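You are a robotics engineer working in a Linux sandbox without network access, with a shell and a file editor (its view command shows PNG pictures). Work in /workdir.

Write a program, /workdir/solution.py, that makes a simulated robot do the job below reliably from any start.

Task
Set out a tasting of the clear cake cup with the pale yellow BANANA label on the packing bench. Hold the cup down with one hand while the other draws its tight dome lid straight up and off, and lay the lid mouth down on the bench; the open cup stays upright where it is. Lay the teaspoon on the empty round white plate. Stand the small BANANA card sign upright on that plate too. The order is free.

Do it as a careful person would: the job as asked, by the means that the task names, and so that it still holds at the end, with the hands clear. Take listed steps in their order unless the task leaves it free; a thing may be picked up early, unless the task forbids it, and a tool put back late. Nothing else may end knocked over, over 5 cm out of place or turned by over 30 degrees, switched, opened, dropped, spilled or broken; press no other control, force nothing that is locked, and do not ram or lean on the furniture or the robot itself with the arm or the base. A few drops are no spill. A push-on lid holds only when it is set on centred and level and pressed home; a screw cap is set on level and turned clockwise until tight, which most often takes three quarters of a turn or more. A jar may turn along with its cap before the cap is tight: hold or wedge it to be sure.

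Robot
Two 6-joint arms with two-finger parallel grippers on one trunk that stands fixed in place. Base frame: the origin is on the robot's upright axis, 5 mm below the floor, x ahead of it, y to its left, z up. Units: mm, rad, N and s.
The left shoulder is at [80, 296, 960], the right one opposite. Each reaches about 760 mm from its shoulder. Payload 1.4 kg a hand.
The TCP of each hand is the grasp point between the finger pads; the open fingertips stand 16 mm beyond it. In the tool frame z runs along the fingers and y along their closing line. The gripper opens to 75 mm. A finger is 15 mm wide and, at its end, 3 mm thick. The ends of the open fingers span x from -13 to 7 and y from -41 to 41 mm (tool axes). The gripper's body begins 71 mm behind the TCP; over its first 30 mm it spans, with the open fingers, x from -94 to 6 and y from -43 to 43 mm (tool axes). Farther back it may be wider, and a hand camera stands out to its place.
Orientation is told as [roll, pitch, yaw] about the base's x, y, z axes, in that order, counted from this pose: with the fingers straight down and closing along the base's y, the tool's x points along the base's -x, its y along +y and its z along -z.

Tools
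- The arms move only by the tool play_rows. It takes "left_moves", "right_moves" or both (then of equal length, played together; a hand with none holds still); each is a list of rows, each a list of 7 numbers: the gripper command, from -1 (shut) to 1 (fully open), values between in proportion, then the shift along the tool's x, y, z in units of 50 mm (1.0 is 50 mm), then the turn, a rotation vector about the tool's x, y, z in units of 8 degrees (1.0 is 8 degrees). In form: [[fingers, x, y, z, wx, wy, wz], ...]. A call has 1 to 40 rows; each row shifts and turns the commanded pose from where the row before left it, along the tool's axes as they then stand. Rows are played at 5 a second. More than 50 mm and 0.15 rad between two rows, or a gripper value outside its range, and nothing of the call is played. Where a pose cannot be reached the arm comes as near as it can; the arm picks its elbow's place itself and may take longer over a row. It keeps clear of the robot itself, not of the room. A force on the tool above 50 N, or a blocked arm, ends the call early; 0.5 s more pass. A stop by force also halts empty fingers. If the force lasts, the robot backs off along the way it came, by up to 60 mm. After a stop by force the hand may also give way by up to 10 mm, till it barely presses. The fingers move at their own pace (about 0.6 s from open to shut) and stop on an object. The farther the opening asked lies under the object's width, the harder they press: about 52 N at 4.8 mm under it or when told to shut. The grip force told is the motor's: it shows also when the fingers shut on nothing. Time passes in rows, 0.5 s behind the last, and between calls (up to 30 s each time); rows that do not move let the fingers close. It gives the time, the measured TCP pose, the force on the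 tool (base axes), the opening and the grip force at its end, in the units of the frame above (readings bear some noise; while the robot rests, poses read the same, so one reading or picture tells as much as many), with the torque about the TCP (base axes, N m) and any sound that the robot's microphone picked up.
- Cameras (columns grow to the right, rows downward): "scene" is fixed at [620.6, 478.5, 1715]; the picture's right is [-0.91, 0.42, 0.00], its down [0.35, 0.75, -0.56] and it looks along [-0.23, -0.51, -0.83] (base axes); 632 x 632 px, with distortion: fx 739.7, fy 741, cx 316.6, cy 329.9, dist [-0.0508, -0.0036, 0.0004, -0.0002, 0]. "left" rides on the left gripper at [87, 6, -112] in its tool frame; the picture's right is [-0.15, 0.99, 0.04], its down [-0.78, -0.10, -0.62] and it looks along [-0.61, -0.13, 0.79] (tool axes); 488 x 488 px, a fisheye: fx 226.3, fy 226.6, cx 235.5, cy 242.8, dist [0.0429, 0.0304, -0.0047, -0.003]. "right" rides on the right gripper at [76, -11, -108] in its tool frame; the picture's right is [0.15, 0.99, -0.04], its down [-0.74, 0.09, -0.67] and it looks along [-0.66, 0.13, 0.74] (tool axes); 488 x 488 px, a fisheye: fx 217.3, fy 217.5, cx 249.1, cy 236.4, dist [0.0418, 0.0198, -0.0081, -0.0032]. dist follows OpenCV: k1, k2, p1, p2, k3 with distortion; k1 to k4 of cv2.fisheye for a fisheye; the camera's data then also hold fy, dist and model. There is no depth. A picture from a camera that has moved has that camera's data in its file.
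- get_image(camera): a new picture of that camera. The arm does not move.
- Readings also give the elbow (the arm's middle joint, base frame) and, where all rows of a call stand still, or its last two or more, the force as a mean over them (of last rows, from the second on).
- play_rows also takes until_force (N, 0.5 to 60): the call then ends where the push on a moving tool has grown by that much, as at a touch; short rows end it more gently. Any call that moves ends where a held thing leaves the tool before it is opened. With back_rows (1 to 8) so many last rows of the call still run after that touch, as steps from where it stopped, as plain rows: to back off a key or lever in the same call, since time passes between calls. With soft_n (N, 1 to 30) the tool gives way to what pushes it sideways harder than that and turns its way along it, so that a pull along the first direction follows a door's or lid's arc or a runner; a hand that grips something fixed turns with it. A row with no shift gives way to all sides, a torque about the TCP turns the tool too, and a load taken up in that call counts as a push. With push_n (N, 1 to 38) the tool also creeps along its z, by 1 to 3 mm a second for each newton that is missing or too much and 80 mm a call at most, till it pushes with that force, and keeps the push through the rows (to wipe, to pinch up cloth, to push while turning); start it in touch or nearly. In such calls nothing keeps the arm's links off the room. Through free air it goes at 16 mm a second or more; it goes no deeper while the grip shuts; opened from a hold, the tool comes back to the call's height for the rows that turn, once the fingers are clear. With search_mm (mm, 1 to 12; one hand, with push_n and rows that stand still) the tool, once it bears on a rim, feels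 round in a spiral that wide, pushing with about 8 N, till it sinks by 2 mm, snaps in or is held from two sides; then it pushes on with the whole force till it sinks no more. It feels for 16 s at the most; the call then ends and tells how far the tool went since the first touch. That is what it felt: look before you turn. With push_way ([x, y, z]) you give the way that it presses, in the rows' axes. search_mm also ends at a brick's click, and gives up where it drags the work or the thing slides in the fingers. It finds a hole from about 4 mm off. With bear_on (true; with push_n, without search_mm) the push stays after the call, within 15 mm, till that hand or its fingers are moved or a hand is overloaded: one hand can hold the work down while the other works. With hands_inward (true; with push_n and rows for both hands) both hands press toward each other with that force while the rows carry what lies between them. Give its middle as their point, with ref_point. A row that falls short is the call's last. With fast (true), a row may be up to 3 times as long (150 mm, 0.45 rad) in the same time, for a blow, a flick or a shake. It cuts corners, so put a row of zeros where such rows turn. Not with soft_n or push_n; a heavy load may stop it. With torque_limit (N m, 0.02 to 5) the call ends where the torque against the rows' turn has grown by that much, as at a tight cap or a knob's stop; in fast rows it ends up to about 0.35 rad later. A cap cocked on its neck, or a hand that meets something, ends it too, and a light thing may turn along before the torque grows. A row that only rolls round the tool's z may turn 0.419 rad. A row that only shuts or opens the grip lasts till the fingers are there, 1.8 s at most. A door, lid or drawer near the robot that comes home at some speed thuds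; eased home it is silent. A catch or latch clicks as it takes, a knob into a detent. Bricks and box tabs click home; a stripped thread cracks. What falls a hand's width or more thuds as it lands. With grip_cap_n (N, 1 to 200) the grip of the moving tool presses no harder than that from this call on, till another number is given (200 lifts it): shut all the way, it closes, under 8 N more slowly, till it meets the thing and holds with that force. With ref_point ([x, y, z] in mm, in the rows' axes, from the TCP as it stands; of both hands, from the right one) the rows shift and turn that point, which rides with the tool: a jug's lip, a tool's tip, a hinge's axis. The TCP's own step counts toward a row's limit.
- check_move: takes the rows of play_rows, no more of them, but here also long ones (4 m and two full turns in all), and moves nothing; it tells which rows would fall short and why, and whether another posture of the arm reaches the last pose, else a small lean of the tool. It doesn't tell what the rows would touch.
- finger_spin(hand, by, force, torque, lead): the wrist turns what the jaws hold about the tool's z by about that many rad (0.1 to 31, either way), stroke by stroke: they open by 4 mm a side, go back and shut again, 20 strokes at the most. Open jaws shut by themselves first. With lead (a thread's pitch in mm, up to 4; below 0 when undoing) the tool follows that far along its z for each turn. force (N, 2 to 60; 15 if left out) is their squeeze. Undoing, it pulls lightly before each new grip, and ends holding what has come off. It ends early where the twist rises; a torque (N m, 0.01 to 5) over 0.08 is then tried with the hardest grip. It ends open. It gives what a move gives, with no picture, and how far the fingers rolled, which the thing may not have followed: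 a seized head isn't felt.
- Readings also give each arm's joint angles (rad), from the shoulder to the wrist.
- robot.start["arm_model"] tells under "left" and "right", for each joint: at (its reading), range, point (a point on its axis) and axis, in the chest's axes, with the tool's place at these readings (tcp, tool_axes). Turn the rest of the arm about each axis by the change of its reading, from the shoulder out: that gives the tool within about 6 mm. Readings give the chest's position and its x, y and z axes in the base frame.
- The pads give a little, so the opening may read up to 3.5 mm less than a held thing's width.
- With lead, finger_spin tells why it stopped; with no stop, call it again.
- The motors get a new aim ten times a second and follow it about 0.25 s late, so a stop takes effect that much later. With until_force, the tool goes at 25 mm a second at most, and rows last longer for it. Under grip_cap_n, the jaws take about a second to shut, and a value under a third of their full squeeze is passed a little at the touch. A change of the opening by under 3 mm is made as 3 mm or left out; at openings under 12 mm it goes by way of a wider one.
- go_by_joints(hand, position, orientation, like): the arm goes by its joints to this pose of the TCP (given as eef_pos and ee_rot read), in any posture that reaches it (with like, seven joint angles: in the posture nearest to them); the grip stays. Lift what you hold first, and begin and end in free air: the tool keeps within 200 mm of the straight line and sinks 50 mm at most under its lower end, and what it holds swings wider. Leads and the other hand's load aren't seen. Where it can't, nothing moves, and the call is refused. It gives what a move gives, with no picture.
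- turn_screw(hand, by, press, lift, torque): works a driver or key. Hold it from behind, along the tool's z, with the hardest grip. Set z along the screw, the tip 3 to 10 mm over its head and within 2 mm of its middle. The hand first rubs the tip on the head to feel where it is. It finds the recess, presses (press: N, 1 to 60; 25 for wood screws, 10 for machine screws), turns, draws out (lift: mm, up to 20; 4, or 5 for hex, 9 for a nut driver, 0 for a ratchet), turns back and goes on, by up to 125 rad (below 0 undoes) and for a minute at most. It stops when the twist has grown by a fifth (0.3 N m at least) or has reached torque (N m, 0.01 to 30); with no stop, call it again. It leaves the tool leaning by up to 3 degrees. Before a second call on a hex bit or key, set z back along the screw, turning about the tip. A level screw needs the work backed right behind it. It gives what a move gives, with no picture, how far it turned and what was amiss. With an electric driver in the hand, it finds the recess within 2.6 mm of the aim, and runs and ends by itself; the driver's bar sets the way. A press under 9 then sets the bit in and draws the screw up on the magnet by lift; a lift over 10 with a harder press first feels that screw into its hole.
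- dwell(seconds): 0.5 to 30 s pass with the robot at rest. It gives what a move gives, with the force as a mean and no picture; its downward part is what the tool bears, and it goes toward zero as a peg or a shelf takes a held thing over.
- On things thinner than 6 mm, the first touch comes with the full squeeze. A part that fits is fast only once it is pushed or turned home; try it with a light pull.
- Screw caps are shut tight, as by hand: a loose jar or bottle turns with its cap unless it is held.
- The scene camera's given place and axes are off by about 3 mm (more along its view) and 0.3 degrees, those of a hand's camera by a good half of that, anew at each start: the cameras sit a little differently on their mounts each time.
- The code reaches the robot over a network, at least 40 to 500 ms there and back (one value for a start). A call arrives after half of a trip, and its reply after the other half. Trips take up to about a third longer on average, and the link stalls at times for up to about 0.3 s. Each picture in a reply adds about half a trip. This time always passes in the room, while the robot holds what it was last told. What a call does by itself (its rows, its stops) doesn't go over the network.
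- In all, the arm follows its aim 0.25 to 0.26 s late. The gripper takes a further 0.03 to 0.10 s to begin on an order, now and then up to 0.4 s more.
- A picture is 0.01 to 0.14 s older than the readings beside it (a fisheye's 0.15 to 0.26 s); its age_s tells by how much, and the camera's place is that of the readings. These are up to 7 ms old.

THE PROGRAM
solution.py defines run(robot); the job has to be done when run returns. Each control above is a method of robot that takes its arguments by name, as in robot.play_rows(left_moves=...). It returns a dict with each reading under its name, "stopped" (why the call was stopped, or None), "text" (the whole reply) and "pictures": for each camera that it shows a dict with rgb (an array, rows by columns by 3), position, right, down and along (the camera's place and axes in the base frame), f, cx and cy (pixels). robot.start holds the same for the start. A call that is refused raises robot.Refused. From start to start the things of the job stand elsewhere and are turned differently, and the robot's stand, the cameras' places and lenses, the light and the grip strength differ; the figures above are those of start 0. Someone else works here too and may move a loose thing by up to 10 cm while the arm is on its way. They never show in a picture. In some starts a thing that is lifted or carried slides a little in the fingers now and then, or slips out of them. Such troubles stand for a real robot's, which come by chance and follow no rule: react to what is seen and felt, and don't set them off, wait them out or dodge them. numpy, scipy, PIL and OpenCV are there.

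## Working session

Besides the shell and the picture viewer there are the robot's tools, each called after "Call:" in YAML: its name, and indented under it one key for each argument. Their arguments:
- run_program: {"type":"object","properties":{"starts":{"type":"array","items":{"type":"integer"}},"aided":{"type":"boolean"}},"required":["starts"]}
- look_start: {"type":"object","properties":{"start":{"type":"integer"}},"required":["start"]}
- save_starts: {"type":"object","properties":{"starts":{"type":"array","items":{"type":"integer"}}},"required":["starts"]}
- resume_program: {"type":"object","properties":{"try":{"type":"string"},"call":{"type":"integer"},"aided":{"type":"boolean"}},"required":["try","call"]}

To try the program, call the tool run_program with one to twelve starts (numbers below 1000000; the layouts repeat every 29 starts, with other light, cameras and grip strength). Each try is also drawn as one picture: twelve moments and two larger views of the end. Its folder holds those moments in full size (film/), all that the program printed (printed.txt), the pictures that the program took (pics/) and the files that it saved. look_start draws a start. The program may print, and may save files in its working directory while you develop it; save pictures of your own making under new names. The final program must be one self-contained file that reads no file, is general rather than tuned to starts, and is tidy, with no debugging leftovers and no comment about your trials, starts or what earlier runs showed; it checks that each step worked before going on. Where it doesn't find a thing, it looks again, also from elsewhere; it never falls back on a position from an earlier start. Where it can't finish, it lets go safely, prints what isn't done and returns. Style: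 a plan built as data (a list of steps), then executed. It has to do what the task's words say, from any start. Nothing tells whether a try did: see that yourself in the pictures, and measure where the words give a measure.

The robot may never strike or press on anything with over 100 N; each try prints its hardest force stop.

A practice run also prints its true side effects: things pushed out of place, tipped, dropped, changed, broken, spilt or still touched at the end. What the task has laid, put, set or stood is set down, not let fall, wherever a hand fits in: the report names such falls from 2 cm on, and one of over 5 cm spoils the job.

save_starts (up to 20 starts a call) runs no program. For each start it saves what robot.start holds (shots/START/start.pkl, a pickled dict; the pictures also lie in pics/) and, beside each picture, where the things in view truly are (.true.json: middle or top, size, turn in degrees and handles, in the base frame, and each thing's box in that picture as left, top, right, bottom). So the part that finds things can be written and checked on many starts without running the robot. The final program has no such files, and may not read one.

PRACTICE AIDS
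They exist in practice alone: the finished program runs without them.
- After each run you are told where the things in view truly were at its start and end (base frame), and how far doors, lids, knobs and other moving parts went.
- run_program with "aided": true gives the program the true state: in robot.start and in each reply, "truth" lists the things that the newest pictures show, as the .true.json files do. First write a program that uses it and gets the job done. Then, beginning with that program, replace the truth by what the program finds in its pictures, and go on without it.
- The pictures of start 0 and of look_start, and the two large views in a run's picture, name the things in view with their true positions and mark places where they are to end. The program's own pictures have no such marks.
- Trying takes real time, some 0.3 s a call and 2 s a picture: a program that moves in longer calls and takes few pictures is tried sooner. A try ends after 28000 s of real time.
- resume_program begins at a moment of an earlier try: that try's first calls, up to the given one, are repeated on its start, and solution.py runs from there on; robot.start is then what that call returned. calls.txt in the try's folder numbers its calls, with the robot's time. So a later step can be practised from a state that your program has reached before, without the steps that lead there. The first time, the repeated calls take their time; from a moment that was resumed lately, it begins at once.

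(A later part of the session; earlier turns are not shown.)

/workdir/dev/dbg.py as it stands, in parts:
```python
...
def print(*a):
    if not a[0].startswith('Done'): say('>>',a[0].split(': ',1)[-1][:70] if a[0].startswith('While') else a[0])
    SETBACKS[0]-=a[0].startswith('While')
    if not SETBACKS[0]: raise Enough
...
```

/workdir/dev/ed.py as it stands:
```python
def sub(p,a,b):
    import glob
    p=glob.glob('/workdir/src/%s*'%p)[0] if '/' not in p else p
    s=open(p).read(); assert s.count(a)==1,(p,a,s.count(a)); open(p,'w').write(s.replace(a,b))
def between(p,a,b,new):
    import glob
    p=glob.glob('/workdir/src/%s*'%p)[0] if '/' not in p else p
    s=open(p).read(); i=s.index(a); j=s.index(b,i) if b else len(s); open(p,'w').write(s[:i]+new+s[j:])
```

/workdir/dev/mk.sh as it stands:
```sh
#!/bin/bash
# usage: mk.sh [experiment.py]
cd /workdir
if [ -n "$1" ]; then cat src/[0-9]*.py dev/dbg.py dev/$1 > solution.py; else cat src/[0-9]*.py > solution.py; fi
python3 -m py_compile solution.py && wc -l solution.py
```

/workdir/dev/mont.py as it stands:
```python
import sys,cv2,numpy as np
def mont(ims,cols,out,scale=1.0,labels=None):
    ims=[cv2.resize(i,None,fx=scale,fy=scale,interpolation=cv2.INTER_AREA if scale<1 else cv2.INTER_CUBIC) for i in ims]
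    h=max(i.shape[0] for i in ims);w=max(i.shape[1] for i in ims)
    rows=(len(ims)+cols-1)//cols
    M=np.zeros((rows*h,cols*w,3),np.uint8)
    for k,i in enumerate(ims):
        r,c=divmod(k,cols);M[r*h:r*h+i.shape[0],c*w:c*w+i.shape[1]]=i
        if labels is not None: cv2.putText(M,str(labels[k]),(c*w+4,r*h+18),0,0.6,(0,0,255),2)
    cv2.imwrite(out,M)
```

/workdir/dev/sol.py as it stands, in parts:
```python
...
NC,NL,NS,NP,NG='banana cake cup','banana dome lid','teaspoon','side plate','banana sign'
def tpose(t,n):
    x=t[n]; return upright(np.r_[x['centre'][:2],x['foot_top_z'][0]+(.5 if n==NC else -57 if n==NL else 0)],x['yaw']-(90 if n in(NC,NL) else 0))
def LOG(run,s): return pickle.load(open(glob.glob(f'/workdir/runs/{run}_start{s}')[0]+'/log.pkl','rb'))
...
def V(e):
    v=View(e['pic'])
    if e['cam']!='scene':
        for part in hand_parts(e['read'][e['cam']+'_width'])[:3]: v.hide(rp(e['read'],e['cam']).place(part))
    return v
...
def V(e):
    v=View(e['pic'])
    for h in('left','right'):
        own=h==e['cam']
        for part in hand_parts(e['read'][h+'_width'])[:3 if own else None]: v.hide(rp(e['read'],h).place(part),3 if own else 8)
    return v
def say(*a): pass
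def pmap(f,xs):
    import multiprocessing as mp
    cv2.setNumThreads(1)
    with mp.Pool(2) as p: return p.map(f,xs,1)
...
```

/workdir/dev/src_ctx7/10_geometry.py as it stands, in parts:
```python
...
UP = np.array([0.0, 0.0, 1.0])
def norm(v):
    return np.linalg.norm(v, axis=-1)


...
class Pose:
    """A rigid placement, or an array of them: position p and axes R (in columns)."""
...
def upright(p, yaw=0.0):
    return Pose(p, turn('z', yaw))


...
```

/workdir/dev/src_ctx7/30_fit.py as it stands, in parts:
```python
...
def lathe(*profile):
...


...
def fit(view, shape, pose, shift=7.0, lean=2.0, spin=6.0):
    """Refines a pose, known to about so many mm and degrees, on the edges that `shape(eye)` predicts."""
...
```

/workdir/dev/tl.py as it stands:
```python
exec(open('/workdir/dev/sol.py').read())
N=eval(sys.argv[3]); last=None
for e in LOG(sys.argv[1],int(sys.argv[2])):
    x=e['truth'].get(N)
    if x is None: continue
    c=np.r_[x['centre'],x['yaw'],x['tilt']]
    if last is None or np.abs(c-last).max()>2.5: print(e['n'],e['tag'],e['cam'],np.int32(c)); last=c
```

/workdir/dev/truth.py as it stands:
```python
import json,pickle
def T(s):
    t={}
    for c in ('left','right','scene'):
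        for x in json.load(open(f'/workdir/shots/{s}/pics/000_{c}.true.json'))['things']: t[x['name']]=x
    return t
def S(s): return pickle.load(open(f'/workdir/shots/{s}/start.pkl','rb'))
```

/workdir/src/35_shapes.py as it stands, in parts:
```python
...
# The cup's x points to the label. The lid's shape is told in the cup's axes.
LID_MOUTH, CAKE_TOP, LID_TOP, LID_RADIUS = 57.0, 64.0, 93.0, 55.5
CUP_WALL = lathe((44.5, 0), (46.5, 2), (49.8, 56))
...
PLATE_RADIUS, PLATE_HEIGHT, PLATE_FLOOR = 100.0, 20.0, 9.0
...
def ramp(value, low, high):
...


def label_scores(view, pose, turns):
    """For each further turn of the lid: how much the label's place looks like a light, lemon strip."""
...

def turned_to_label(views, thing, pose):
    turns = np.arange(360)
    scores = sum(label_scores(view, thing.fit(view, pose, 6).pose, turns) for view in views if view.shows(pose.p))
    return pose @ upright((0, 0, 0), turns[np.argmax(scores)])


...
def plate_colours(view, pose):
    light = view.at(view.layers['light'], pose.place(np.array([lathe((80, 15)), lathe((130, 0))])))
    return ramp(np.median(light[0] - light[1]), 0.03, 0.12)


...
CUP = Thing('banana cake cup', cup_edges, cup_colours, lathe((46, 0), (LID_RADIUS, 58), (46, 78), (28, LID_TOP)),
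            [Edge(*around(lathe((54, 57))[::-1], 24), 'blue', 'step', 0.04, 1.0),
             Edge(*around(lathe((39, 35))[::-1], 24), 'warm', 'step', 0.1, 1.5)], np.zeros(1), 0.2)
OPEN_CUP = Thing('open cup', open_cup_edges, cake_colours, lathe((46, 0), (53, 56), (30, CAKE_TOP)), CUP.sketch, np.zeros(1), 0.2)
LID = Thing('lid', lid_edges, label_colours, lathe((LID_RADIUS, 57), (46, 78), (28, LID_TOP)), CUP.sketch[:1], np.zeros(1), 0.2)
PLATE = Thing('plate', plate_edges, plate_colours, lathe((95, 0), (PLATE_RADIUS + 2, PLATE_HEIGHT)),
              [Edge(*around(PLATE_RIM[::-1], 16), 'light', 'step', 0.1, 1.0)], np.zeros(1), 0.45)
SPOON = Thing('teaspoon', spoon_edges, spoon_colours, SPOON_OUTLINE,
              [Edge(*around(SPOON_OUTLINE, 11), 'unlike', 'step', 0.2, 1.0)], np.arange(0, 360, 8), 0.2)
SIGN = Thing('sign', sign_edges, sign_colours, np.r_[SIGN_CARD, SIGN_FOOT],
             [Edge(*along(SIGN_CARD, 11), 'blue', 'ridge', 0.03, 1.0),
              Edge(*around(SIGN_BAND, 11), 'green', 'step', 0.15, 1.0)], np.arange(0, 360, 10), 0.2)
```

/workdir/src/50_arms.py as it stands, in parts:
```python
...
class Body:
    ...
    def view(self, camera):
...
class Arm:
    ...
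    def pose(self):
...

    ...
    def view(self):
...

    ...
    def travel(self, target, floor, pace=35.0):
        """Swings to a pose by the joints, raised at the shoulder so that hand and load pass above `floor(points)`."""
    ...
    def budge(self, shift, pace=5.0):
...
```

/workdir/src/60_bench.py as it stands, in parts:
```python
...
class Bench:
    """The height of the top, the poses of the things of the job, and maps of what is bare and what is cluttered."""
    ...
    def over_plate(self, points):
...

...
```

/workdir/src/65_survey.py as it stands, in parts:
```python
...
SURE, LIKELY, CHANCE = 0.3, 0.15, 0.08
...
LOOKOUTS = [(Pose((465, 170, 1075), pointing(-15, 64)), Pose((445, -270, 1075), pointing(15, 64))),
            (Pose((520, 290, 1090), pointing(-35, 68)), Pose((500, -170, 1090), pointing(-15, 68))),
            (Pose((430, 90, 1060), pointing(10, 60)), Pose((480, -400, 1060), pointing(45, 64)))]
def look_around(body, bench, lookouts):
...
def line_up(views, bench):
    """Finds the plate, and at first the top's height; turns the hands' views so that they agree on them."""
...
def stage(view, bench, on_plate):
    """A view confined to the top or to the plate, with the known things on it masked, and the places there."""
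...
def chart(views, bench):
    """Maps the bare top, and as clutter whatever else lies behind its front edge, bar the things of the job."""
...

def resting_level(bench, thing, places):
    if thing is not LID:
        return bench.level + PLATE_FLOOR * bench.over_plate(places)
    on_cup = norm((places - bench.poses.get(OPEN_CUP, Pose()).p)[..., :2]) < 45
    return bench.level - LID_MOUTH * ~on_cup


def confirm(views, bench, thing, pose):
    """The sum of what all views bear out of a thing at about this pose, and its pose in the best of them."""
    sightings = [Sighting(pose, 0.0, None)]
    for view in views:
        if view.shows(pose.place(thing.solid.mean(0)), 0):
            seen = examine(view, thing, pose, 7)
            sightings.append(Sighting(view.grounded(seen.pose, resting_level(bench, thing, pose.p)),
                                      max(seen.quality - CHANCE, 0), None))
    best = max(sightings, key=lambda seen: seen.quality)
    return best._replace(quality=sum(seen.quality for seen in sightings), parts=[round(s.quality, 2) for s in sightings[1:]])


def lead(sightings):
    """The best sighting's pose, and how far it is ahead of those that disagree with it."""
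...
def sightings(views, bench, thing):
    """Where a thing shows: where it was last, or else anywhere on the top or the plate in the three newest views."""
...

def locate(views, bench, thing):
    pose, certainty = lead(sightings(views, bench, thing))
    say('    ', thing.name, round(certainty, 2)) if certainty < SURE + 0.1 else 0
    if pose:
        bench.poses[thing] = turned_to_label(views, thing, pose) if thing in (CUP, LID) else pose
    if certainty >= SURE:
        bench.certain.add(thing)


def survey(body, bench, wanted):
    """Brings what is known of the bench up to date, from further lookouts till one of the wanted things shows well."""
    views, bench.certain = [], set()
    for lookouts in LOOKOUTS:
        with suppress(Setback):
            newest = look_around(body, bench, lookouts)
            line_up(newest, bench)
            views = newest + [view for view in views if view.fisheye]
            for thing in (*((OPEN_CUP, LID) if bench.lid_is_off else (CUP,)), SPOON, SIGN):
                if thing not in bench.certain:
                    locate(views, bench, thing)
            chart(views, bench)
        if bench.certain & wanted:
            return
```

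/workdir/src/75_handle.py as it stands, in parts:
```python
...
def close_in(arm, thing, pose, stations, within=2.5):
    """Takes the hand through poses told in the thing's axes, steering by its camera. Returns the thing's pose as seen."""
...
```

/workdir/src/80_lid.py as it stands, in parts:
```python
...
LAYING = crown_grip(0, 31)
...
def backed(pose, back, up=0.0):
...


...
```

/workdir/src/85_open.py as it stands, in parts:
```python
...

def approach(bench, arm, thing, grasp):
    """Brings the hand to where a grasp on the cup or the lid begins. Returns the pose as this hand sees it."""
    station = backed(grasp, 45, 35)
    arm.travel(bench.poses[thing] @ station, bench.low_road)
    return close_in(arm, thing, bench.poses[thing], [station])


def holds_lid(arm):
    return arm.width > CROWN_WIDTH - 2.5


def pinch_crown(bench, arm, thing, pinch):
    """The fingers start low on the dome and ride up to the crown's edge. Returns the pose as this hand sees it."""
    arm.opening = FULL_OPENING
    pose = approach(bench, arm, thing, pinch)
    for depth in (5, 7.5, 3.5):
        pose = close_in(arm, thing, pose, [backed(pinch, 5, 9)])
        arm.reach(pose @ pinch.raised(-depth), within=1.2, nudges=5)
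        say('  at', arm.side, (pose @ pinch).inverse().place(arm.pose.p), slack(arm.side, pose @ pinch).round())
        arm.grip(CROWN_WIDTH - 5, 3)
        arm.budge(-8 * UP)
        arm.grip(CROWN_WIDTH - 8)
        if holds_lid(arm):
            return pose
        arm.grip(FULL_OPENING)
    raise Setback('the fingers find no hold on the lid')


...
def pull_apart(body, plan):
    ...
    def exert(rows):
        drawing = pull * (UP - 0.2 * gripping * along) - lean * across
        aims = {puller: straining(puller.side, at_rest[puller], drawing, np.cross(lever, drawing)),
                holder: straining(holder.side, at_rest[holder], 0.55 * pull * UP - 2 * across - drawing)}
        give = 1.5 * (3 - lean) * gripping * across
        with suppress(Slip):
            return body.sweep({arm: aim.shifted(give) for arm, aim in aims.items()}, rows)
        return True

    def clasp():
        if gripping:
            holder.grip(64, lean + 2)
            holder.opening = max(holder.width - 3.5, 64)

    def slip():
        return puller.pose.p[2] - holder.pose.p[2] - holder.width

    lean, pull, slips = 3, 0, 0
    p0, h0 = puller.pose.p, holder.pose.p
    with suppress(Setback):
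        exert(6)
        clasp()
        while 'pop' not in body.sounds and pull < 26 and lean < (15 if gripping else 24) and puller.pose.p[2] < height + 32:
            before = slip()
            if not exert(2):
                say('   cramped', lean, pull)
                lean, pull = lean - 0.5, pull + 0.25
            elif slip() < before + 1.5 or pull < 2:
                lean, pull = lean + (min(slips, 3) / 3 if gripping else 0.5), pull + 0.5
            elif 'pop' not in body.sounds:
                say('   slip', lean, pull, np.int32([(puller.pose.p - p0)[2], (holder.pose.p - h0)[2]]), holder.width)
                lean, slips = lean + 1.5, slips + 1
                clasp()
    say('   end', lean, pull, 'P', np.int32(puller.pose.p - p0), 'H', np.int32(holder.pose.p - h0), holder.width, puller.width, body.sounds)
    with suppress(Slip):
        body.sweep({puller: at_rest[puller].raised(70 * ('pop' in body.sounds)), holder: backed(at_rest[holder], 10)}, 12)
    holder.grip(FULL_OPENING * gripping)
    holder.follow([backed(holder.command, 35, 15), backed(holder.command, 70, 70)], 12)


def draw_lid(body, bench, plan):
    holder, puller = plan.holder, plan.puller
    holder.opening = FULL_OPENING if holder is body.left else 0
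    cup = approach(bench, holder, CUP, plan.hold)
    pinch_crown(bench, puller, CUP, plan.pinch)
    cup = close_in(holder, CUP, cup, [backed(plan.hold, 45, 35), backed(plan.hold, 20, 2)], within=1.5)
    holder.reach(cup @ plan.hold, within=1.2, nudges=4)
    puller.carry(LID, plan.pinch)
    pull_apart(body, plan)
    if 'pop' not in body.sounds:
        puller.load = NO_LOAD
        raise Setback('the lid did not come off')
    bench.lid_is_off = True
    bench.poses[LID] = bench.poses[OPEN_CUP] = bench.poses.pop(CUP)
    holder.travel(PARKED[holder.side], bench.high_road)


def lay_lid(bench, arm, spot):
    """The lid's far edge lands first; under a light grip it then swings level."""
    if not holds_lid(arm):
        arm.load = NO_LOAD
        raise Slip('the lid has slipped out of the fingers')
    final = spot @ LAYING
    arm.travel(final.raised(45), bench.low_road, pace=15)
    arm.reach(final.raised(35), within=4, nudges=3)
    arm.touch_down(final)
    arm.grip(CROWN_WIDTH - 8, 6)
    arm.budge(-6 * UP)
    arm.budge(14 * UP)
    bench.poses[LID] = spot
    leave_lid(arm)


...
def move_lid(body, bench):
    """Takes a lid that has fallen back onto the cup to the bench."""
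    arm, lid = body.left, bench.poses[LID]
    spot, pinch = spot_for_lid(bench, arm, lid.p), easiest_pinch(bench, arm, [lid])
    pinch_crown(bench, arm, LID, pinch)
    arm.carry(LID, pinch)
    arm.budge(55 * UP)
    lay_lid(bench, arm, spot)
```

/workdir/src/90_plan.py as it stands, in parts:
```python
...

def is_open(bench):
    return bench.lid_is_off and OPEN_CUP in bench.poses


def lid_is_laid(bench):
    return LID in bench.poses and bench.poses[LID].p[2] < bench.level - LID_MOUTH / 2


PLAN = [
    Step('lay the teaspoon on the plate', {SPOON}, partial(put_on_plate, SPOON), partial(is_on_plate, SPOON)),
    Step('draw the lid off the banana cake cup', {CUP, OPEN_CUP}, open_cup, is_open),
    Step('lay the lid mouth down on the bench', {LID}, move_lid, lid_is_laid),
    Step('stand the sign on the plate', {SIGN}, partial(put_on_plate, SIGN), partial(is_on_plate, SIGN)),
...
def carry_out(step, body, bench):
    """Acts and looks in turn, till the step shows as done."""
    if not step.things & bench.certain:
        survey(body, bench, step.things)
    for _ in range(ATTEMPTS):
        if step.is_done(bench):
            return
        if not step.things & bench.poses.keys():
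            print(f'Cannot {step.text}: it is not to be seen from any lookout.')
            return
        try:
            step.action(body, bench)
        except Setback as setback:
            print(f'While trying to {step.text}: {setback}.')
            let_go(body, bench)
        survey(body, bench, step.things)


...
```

View /workdir/dev/z.png

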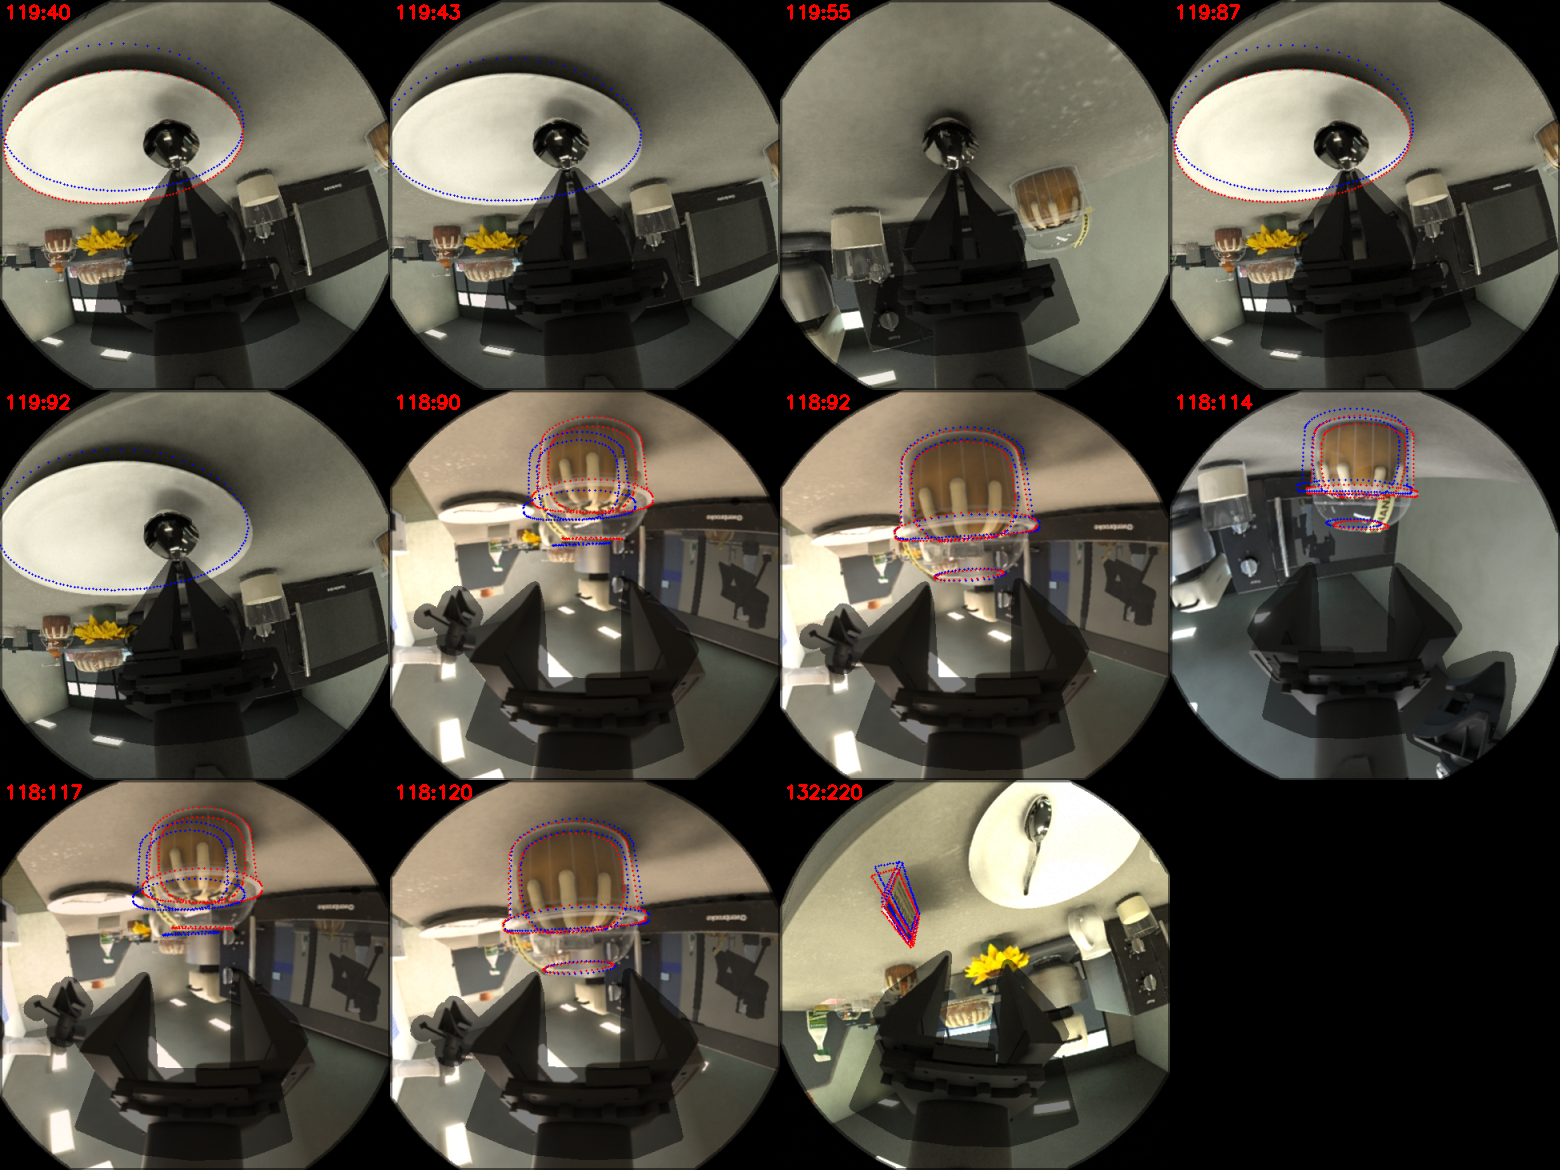

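```bash
cd /workdir && cat > /tmp/g.py <<'E'
exec(open('/workdir/dev/sol.py').read())
TH={t.name:t for t in (CUP,OPEN_CUP,LID,PLATE,SPOON,SIGN)}
for s,ns in ((119,(40,43,92)),(132,(220,)),(118,(11,12,13,14,15,16)),(138,(12,13,14,15,16))):
  for e in LOG('051',s):
    if e['n'] in ns:
        v=V(e)
        for name,exp,got in e.get('tracks',[]):
            th=TH[name]; r=th.fit(v,Pose(*exp),6); print(s,e['n'],name,'%.2f'%r.quality,'%.2f'%th.colours(v,r.pose),r.pose.p-exp[0],r.pose.tilt, got is not None)
E
python3 /tmp/g.py; python3 dev/tl.py 051 132 NG | tail -8;python3 dev/tl.py 051 118 NS | head -4; python3 dev/tl.py 051 138 NS | head -4;  sed -n 1,58p src/30_fit.py
```

```text
119 40 plate 0.88 1.00 [ 8.2 -0.9 11.9] 3.6276095546398603 True
119 43 plate 0.85 0.23 [5.1 1.9 4.7] 4.42964185055726 False
119 92 plate 0.84 0.26 [2.4 3.  6.6] 4.040795371349629 False
132 220 sign 0.56 1.00 [ 2.5 -4.5  4.4] 4.538924970176683 True
118 14 teaspoon 0.37 1.00 [ 1.1  8.5 -0.8] 3.9922835082813375 True
118 16 teaspoon 0.04 0.00 [-8.6 19.2 -6.8] 5.210024401864566 False
138 14 teaspoon 0.04 0.30 [ 13.  -12.1  -0.2] 2.7747658817068226 False
5 survey scene [ 619 -272  929  159    0]
234 survey scene [ 589 -318  929  158    0]
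258 set_down right [636 -41 961 169   5]
268 set_down right [646 -56 948 168   4]
281 set_down right [647 -53 938 169   5]
286 survey scene [648 -53 935 168   0]
5 survey scene [553 118 898   5   0]
16 take left [487 140 898   7   0]
47 set_down left [481 -12 941   2  19]
51 set_down left [480  -9 924   3  17]
5 survey scene [ 431  -20  913 -139    0]
14 take right [ 514  -14  913 -134    5]
45 set_down right [ 458 -136  953 -177   10]
48 set_down right [ 463 -131  941 -176    8]


# ---------------------------------------------------------------- fitting a shape's edges to a picture

# An edge shows in one layer as a 'step' (lighter inside), a 'border' (lighter on either side) or a 'ridge'.
Edge = namedtuple('Edge', 'points tangents layer kind contrast weight')
# Quality is the share of the shape's edges that the picture bears out beyond chance; parts tells it for each edge.
Sighting = namedtuple('Sighting', 'pose quality parts')


def lathe(*profile):
    return np.concatenate([radius * heading(np.arange(0, 360, 5)) + UP * z for radius, z in profile])


def along(line, step):
    """Evenly spaced points on a polyline, and its tangents there."""
    lengths = np.r_[0, np.cumsum(norm(np.diff(line, axis=0)))]
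    marks = np.arange(step / 2, lengths[-1], step) + np.array([[-step / 3], [0], [step / 3]])
    before, points, after = np.stack([np.interp(marks, lengths, axis) for axis in np.transpose(line)], -1)
    return points, unit(after - before)


def around(loop, step):
    return along(np.r_[loop, loop[:1]], step)


def flattened(points, eye):
    ahead = unit(UP * 30 - eye)
    across = unit(np.cross((0.01, 0.02, 1), ahead))
    seen = (points - eye) @ np.c_[across, np.cross(ahead, across), ahead]
    return (1000 * seen[:, :2] / np.maximum(seen[:, 2:], 1)).astype(np.float32)


def silhouette(solid, eye, step):
    return around(solid[cv2.convexHull(flattened(solid, eye), returnPoints=False)[:, 0]], step)


def beside(solid, eye, points, tangents):
    """The part of an edge that lies outside a convex solid's silhouette."""
    hull = cv2.convexHull(flattened(solid, eye))
    keep = np.array([cv2.pointPolygonTest(hull, spot.tolist(), True) < -8 for spot in flattened(points, eye)])
    return points[keep], tangents[keep]


def edge_peaks(view, edge, pixels, normals, span):
    """How well the picture shows this kind of edge along each normal, in half pixels up to `span` either way."""
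    lines = pixels[:, None] + np.arange(-span - 3, span + 3.1, 0.5)[:, None] * normals[:, None]
    sideways = (normals[:, ::-1] * (-1, 1))[:, None]
    values = np.mean([sample(view.layers[edge.layer], lines + k * sideways) for k in (-1.3, 0, 1.3)], 0)
    if edge.kind == 'ridge':
        signal = values[:, 5:-5] - np.maximum(values[:, :-10], values[:, 10:])
    else:
        signal = values[:, 3:-7] - values[:, 7:-3]
    signal = (np.abs(signal) if edge.kind == 'border' else signal) / edge.contrast
    middle = signal[:, 1:-1]
    peaks = (middle >= signal[:, :-2]) & (middle > signal[:, 2:]) & (middle > 0)
    return peaks * middle ** 2 / (1 + middle ** 2) * sample(view.unhidden, lines[:, 6:-6])
```

```bash
cd /workdir && cat > /tmp/e.py <<'E'
exec(open('/workdir/dev/ed.py').read())
sub('35',"lathe((130, 0))])))\n    return ramp(np.median(light[0] - light[1]), 0.03, 0.12)","lathe((130, 10))])))\n    return ramp(np.percentile(light[0] - light[1], 60), 0.03, 0.12)")
between('65','def resting_level','def confirm','''def resting_level(bench, thing, places):
    return bench.level + PLATE_FLOOR * bench.over_plate(places) - LID_MOUTH * (thing is LID)


''')
between('65','def locate(','','''def locate(views, bench, thing):
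    if thing in bench.certain:
        return
    pose, certainty = lead(sightings(views, bench, thing))
    say('    ', thing.name, round(certainty, 2)) if certainty < SURE + 0.1 else 0
    if pose:
        bench.poses[thing] = turned_to_label(views, thing, pose) if thing is CUP else pose
    if certainty >= SURE:
        bench.certain.add(thing)


def locate_cup(views, bench):
    """A lid that has been drawn off, but not carried away, may still lie on the cup."""
    last = bench.poses.get(CUP)
    if last or not bench.lid_is_off:
        locate(views, bench, CUP)
    if bench.lid_is_off and CUP not in bench.certain:
        if last:
            bench.poses[OPEN_CUP] = bench.poses.pop(CUP, last)
        locate(views, bench, OPEN_CUP)
        locate(views, bench, LID)


def survey(body, bench, wanted):
    """Brings what is known of the bench up to date, from further lookouts till one of the wanted things shows well."""
    views, bench.certain = [], set()
    for lookouts in LOOKOUTS:
        with suppress(Setback):
            newest = look_around(body, bench, lookouts)
            line_up(newest, bench)
            views = newest + [view for view in views if view.fisheye]
            locate_cup(views, bench)
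            locate(views, bench, SPOON)
            locate(views, bench, SIGN)
            chart(views, bench)
        if bench.certain & wanted:
            return
''')
sub('85','''    arm.travel(bench.poses[thing] @ station, bench.low_road)
    return close_in(arm, thing, bench.poses[thing], [station])''','''    arm.travel(bench.poses[CUP] @ station, bench.low_road)
    return close_in(arm, thing, bench.poses[CUP], [station])''')
sub('85','''        arm.budge(-8 * UP)
''','''        with suppress(Slip):
            arm.budge(-8 * UP)
''')
sub('85','''    bench.poses[LID] = bench.poses[OPEN_CUP] = bench.poses.pop(CUP)
''','')
sub('85','''    final = spot @ LAYING
''','''    bench.poses[OPEN_CUP], final = bench.poses.pop(CUP), spot @ LAYING
''')
sub('85',"arm, lid = body.left, bench.poses[LID]","arm, lid = body.left, bench.poses[CUP]")
between('85','    lean, pull, slips = 3','    say(\'   end\'','''    lean, pull, slips, most = 3, 0, 0, 12 if gripping else 24
    p0, h0 = puller.pose.p, holder.pose.p
    with suppress(Setback):
        exert(6)
        clasp()
        while 'pop' not in body.sounds and holds_lid(puller) and pull < 26 and slips < 14 and puller.pose.p[2] < height + 28:
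            before = slip()
            if not exert(2):
                say('   cramped', lean, pull)
                lean, pull = lean - 0.5, pull + 0.25
            elif slip() < before + 1.5 or pull < 2:
                lean, pull = min(lean + (min(slips, 4) / 4 if gripping else 0.5), most), pull + 0.5
            elif 'pop' not in body.sounds:
                say('   slip', lean, pull, np.int32([(puller.pose.p - p0)[2], (holder.pose.p - h0)[2]]), holder.width)
                lean, slips = min(lean + 1.5, most), slips + 1
                clasp()
''')
between('90','def is_open','PLAN =','''def is_open(bench):
    return bench.lid_is_off


def lid_is_laid(bench):
    return LID in bench.poses and not bench.over_plate(bench.poses[LID].p)


''')
sub('90',"{LID}, move_lid","{CUP}, move_lid")
sub('90','''    if not step.things & bench.certain:
        survey''','''    if not step.things & bench.certain and not step.is_done(bench):
        survey''')
E
python3 /tmp/e.py; cat > dev/m2.py <<'E'
import os; os.environ['OMP_NUM_THREADS']=os.environ['OPENBLAS_NUM_THREADS']='1'
exec(open('/workdir/dev/sol.py').read())
def one(a):
    L=LOG(*a[:2]); k=[i for i,e in enumerate(L) if e['cam']=='scene' and e['tag']=='survey' and e['n']>a[2]][0]; es=L[k:k+3]; views=[V(e) for e in es]; t=es[2]['truth']
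    bench=Bench(); line_up(views,bench); T=tpose(t,NC); T=upright((*T.p[:2],bench.level),T.yaw); st=[stage(v,bench,False)[0] for v in views]
    c=confirm(st,bench,CUP,T); o=confirm(st,bench,OPEN_CUP,T)
    print(a,'gap %d'%norm(tpose(t,NL).p-T.p),'CUP %.2f'%c.quality,c.parts,'OPEN %.2f'%o.quality,o.parts,[round(label_scores(v,CUP.fit(v,T,6).pose,np.arange(0,360,4)).max(),2) for v in views],flush=True)
pmap(one,eval(sys.argv[1]))
E
python3 dev/m2.py "[('051',7,120),('051',23,265),('051',118,190),('051',119,230),('051',122,140),('051',132,200),('051',138,130),('051',140,150)]" | sed 's/np.float64//g'
```

```text
('051', 23, 265) gap 13 CUP 0.24 [0, (0.24)] OPEN 0.57 [(0.26), (0.32)] [(0.07), (0.81), (0.23)]
('051', 7, 120) gap 9 CUP 0.52 [(0.16), (0.21), (0.16)] OPEN 0.67 [(0.29), (0.22), (0.16)] [(0.19), (0.81), (0.31)]
('051', 118, 190) gap 651 CUP 0.45 [(0.0), (0.45)] OPEN 0.99 [(0.45), (0.54)] [(0.09), (0.31), (0.13)]
('051', 119, 230) gap 166 CUP 0.37 [0, (0.37)] OPEN 1.07 [(0.54), (0.53)] [(0.04), (0.23), (0.39)]
('051', 122, 140) gap 202 CUP 0.41 [(0.01), (0.39)] OPEN 0.95 [(0.48), (0.47)] [(0.09), (0.31), (0.12)]
('051', 132, 200) gap 166 CUP 0.36 [(0.26), (0.1)] OPEN 0.83 [(0.47), (0.36)] [(0.19), (0.14), (0.18)]
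('051', 138, 130) gap 160 CUP 0.28 [0, (0.28)] OPEN 1.04 [(0.46), (0.4), (0.18)] [(0.05), (0.22), (0.07)]
('051', 140, 150) gap 168 CUP 0.58 [(0.14), (0.43)] OPEN 1.02 [(0.46), (0.56)] [(0.15), (0.35), (0.16)]
```

```bash
cd /workdir && grep -c locate_cup src/65_survey.py; cat > /tmp/e.py <<'E'
exec(open('/workdir/dev/ed.py').read())
between('65','def locate(','def survey','''def locate(views, bench, thing):
    """A lid that no hand has laid down most likely still lies on the cup, so it counts only if it shows well."""
    expected = thing is not LID or LID in bench.poses
    pose, certainty = lead(sightings(views, bench, thing))
    say('    ', thing.name, round(certainty, 2)) if certainty < SURE + 0.1 else 0
    if certainty >= SURE:
        bench.certain.add(thing)
    if pose and (expected or thing in bench.certain):
        bench.poses[thing] = turned_to_label(views, pose) if thing is CUP else pose


''')
sub('65','''            locate_cup(views, bench)
            locate(views, bench, SPOON)
            locate(views, bench, SIGN)
''','''            for thing in (*((OPEN_CUP, LID) if bench.lid_is_off else (CUP,)), SPOON, SIGN):
                if thing not in bench.certain:
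                    locate(views, bench, thing)
''')
sub('35','def turned_to_label(views, thing, pose):','def turned_to_label(views, pose):')
sub('35','label_scores(view, thing.fit(view','label_scores(view, CUP.fit(view')
sub('35',"lathe((46, 0), (53, 56), (30, CAKE_TOP)), CUP.sketch","CUP.solid, CUP.sketch")
sub('35',"LID_MOUTH, CAKE_TOP, LID_TOP, LID_RADIUS = 57.0, 64.0, 93.0","LID_MOUTH, LID_TOP, LID_RADIUS = 57.0, 93.0")
between('85','def approach','def holds_lid','''def approach(bench, arm, thing, grasp):
    """Brings the hand to where a grasp on the cup, or on a lid lying on it, begins. Returns the pose as seen from there."""
    station, pose = backed(grasp, 45, 35), bench.poses[CUP if thing is CUP else OPEN_CUP]
    arm.travel(pose @ station, bench.low_road)
    return close_in(arm, thing, pose, [station])


''')
sub('85','''    bench.lid_is_off = True
''','''    bench.lid_is_off, bench.poses[OPEN_CUP] = True, bench.poses.pop(CUP)
''')
sub('85','''    bench.poses[OPEN_CUP], final = bench.poses.pop(CUP), spot @ LAYING
''','''    final = spot @ LAYING
''')
sub('85',"arm, lid = body.left, bench.poses[CUP]","arm, lid = body.left, bench.poses[OPEN_CUP]")
sub('90',"{CUP}, move_lid","{OPEN_CUP}, move_lid")
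sub('90',"return LID in bench.poses and not bench.over_plate(bench.poses[LID].p)","return LID in bench.poses")
E
python3 /tmp/e.py; grep -n CAKE_TOP src/*; bash dev/mk.sh none.py
```

```text
2
1632 solution.py
```

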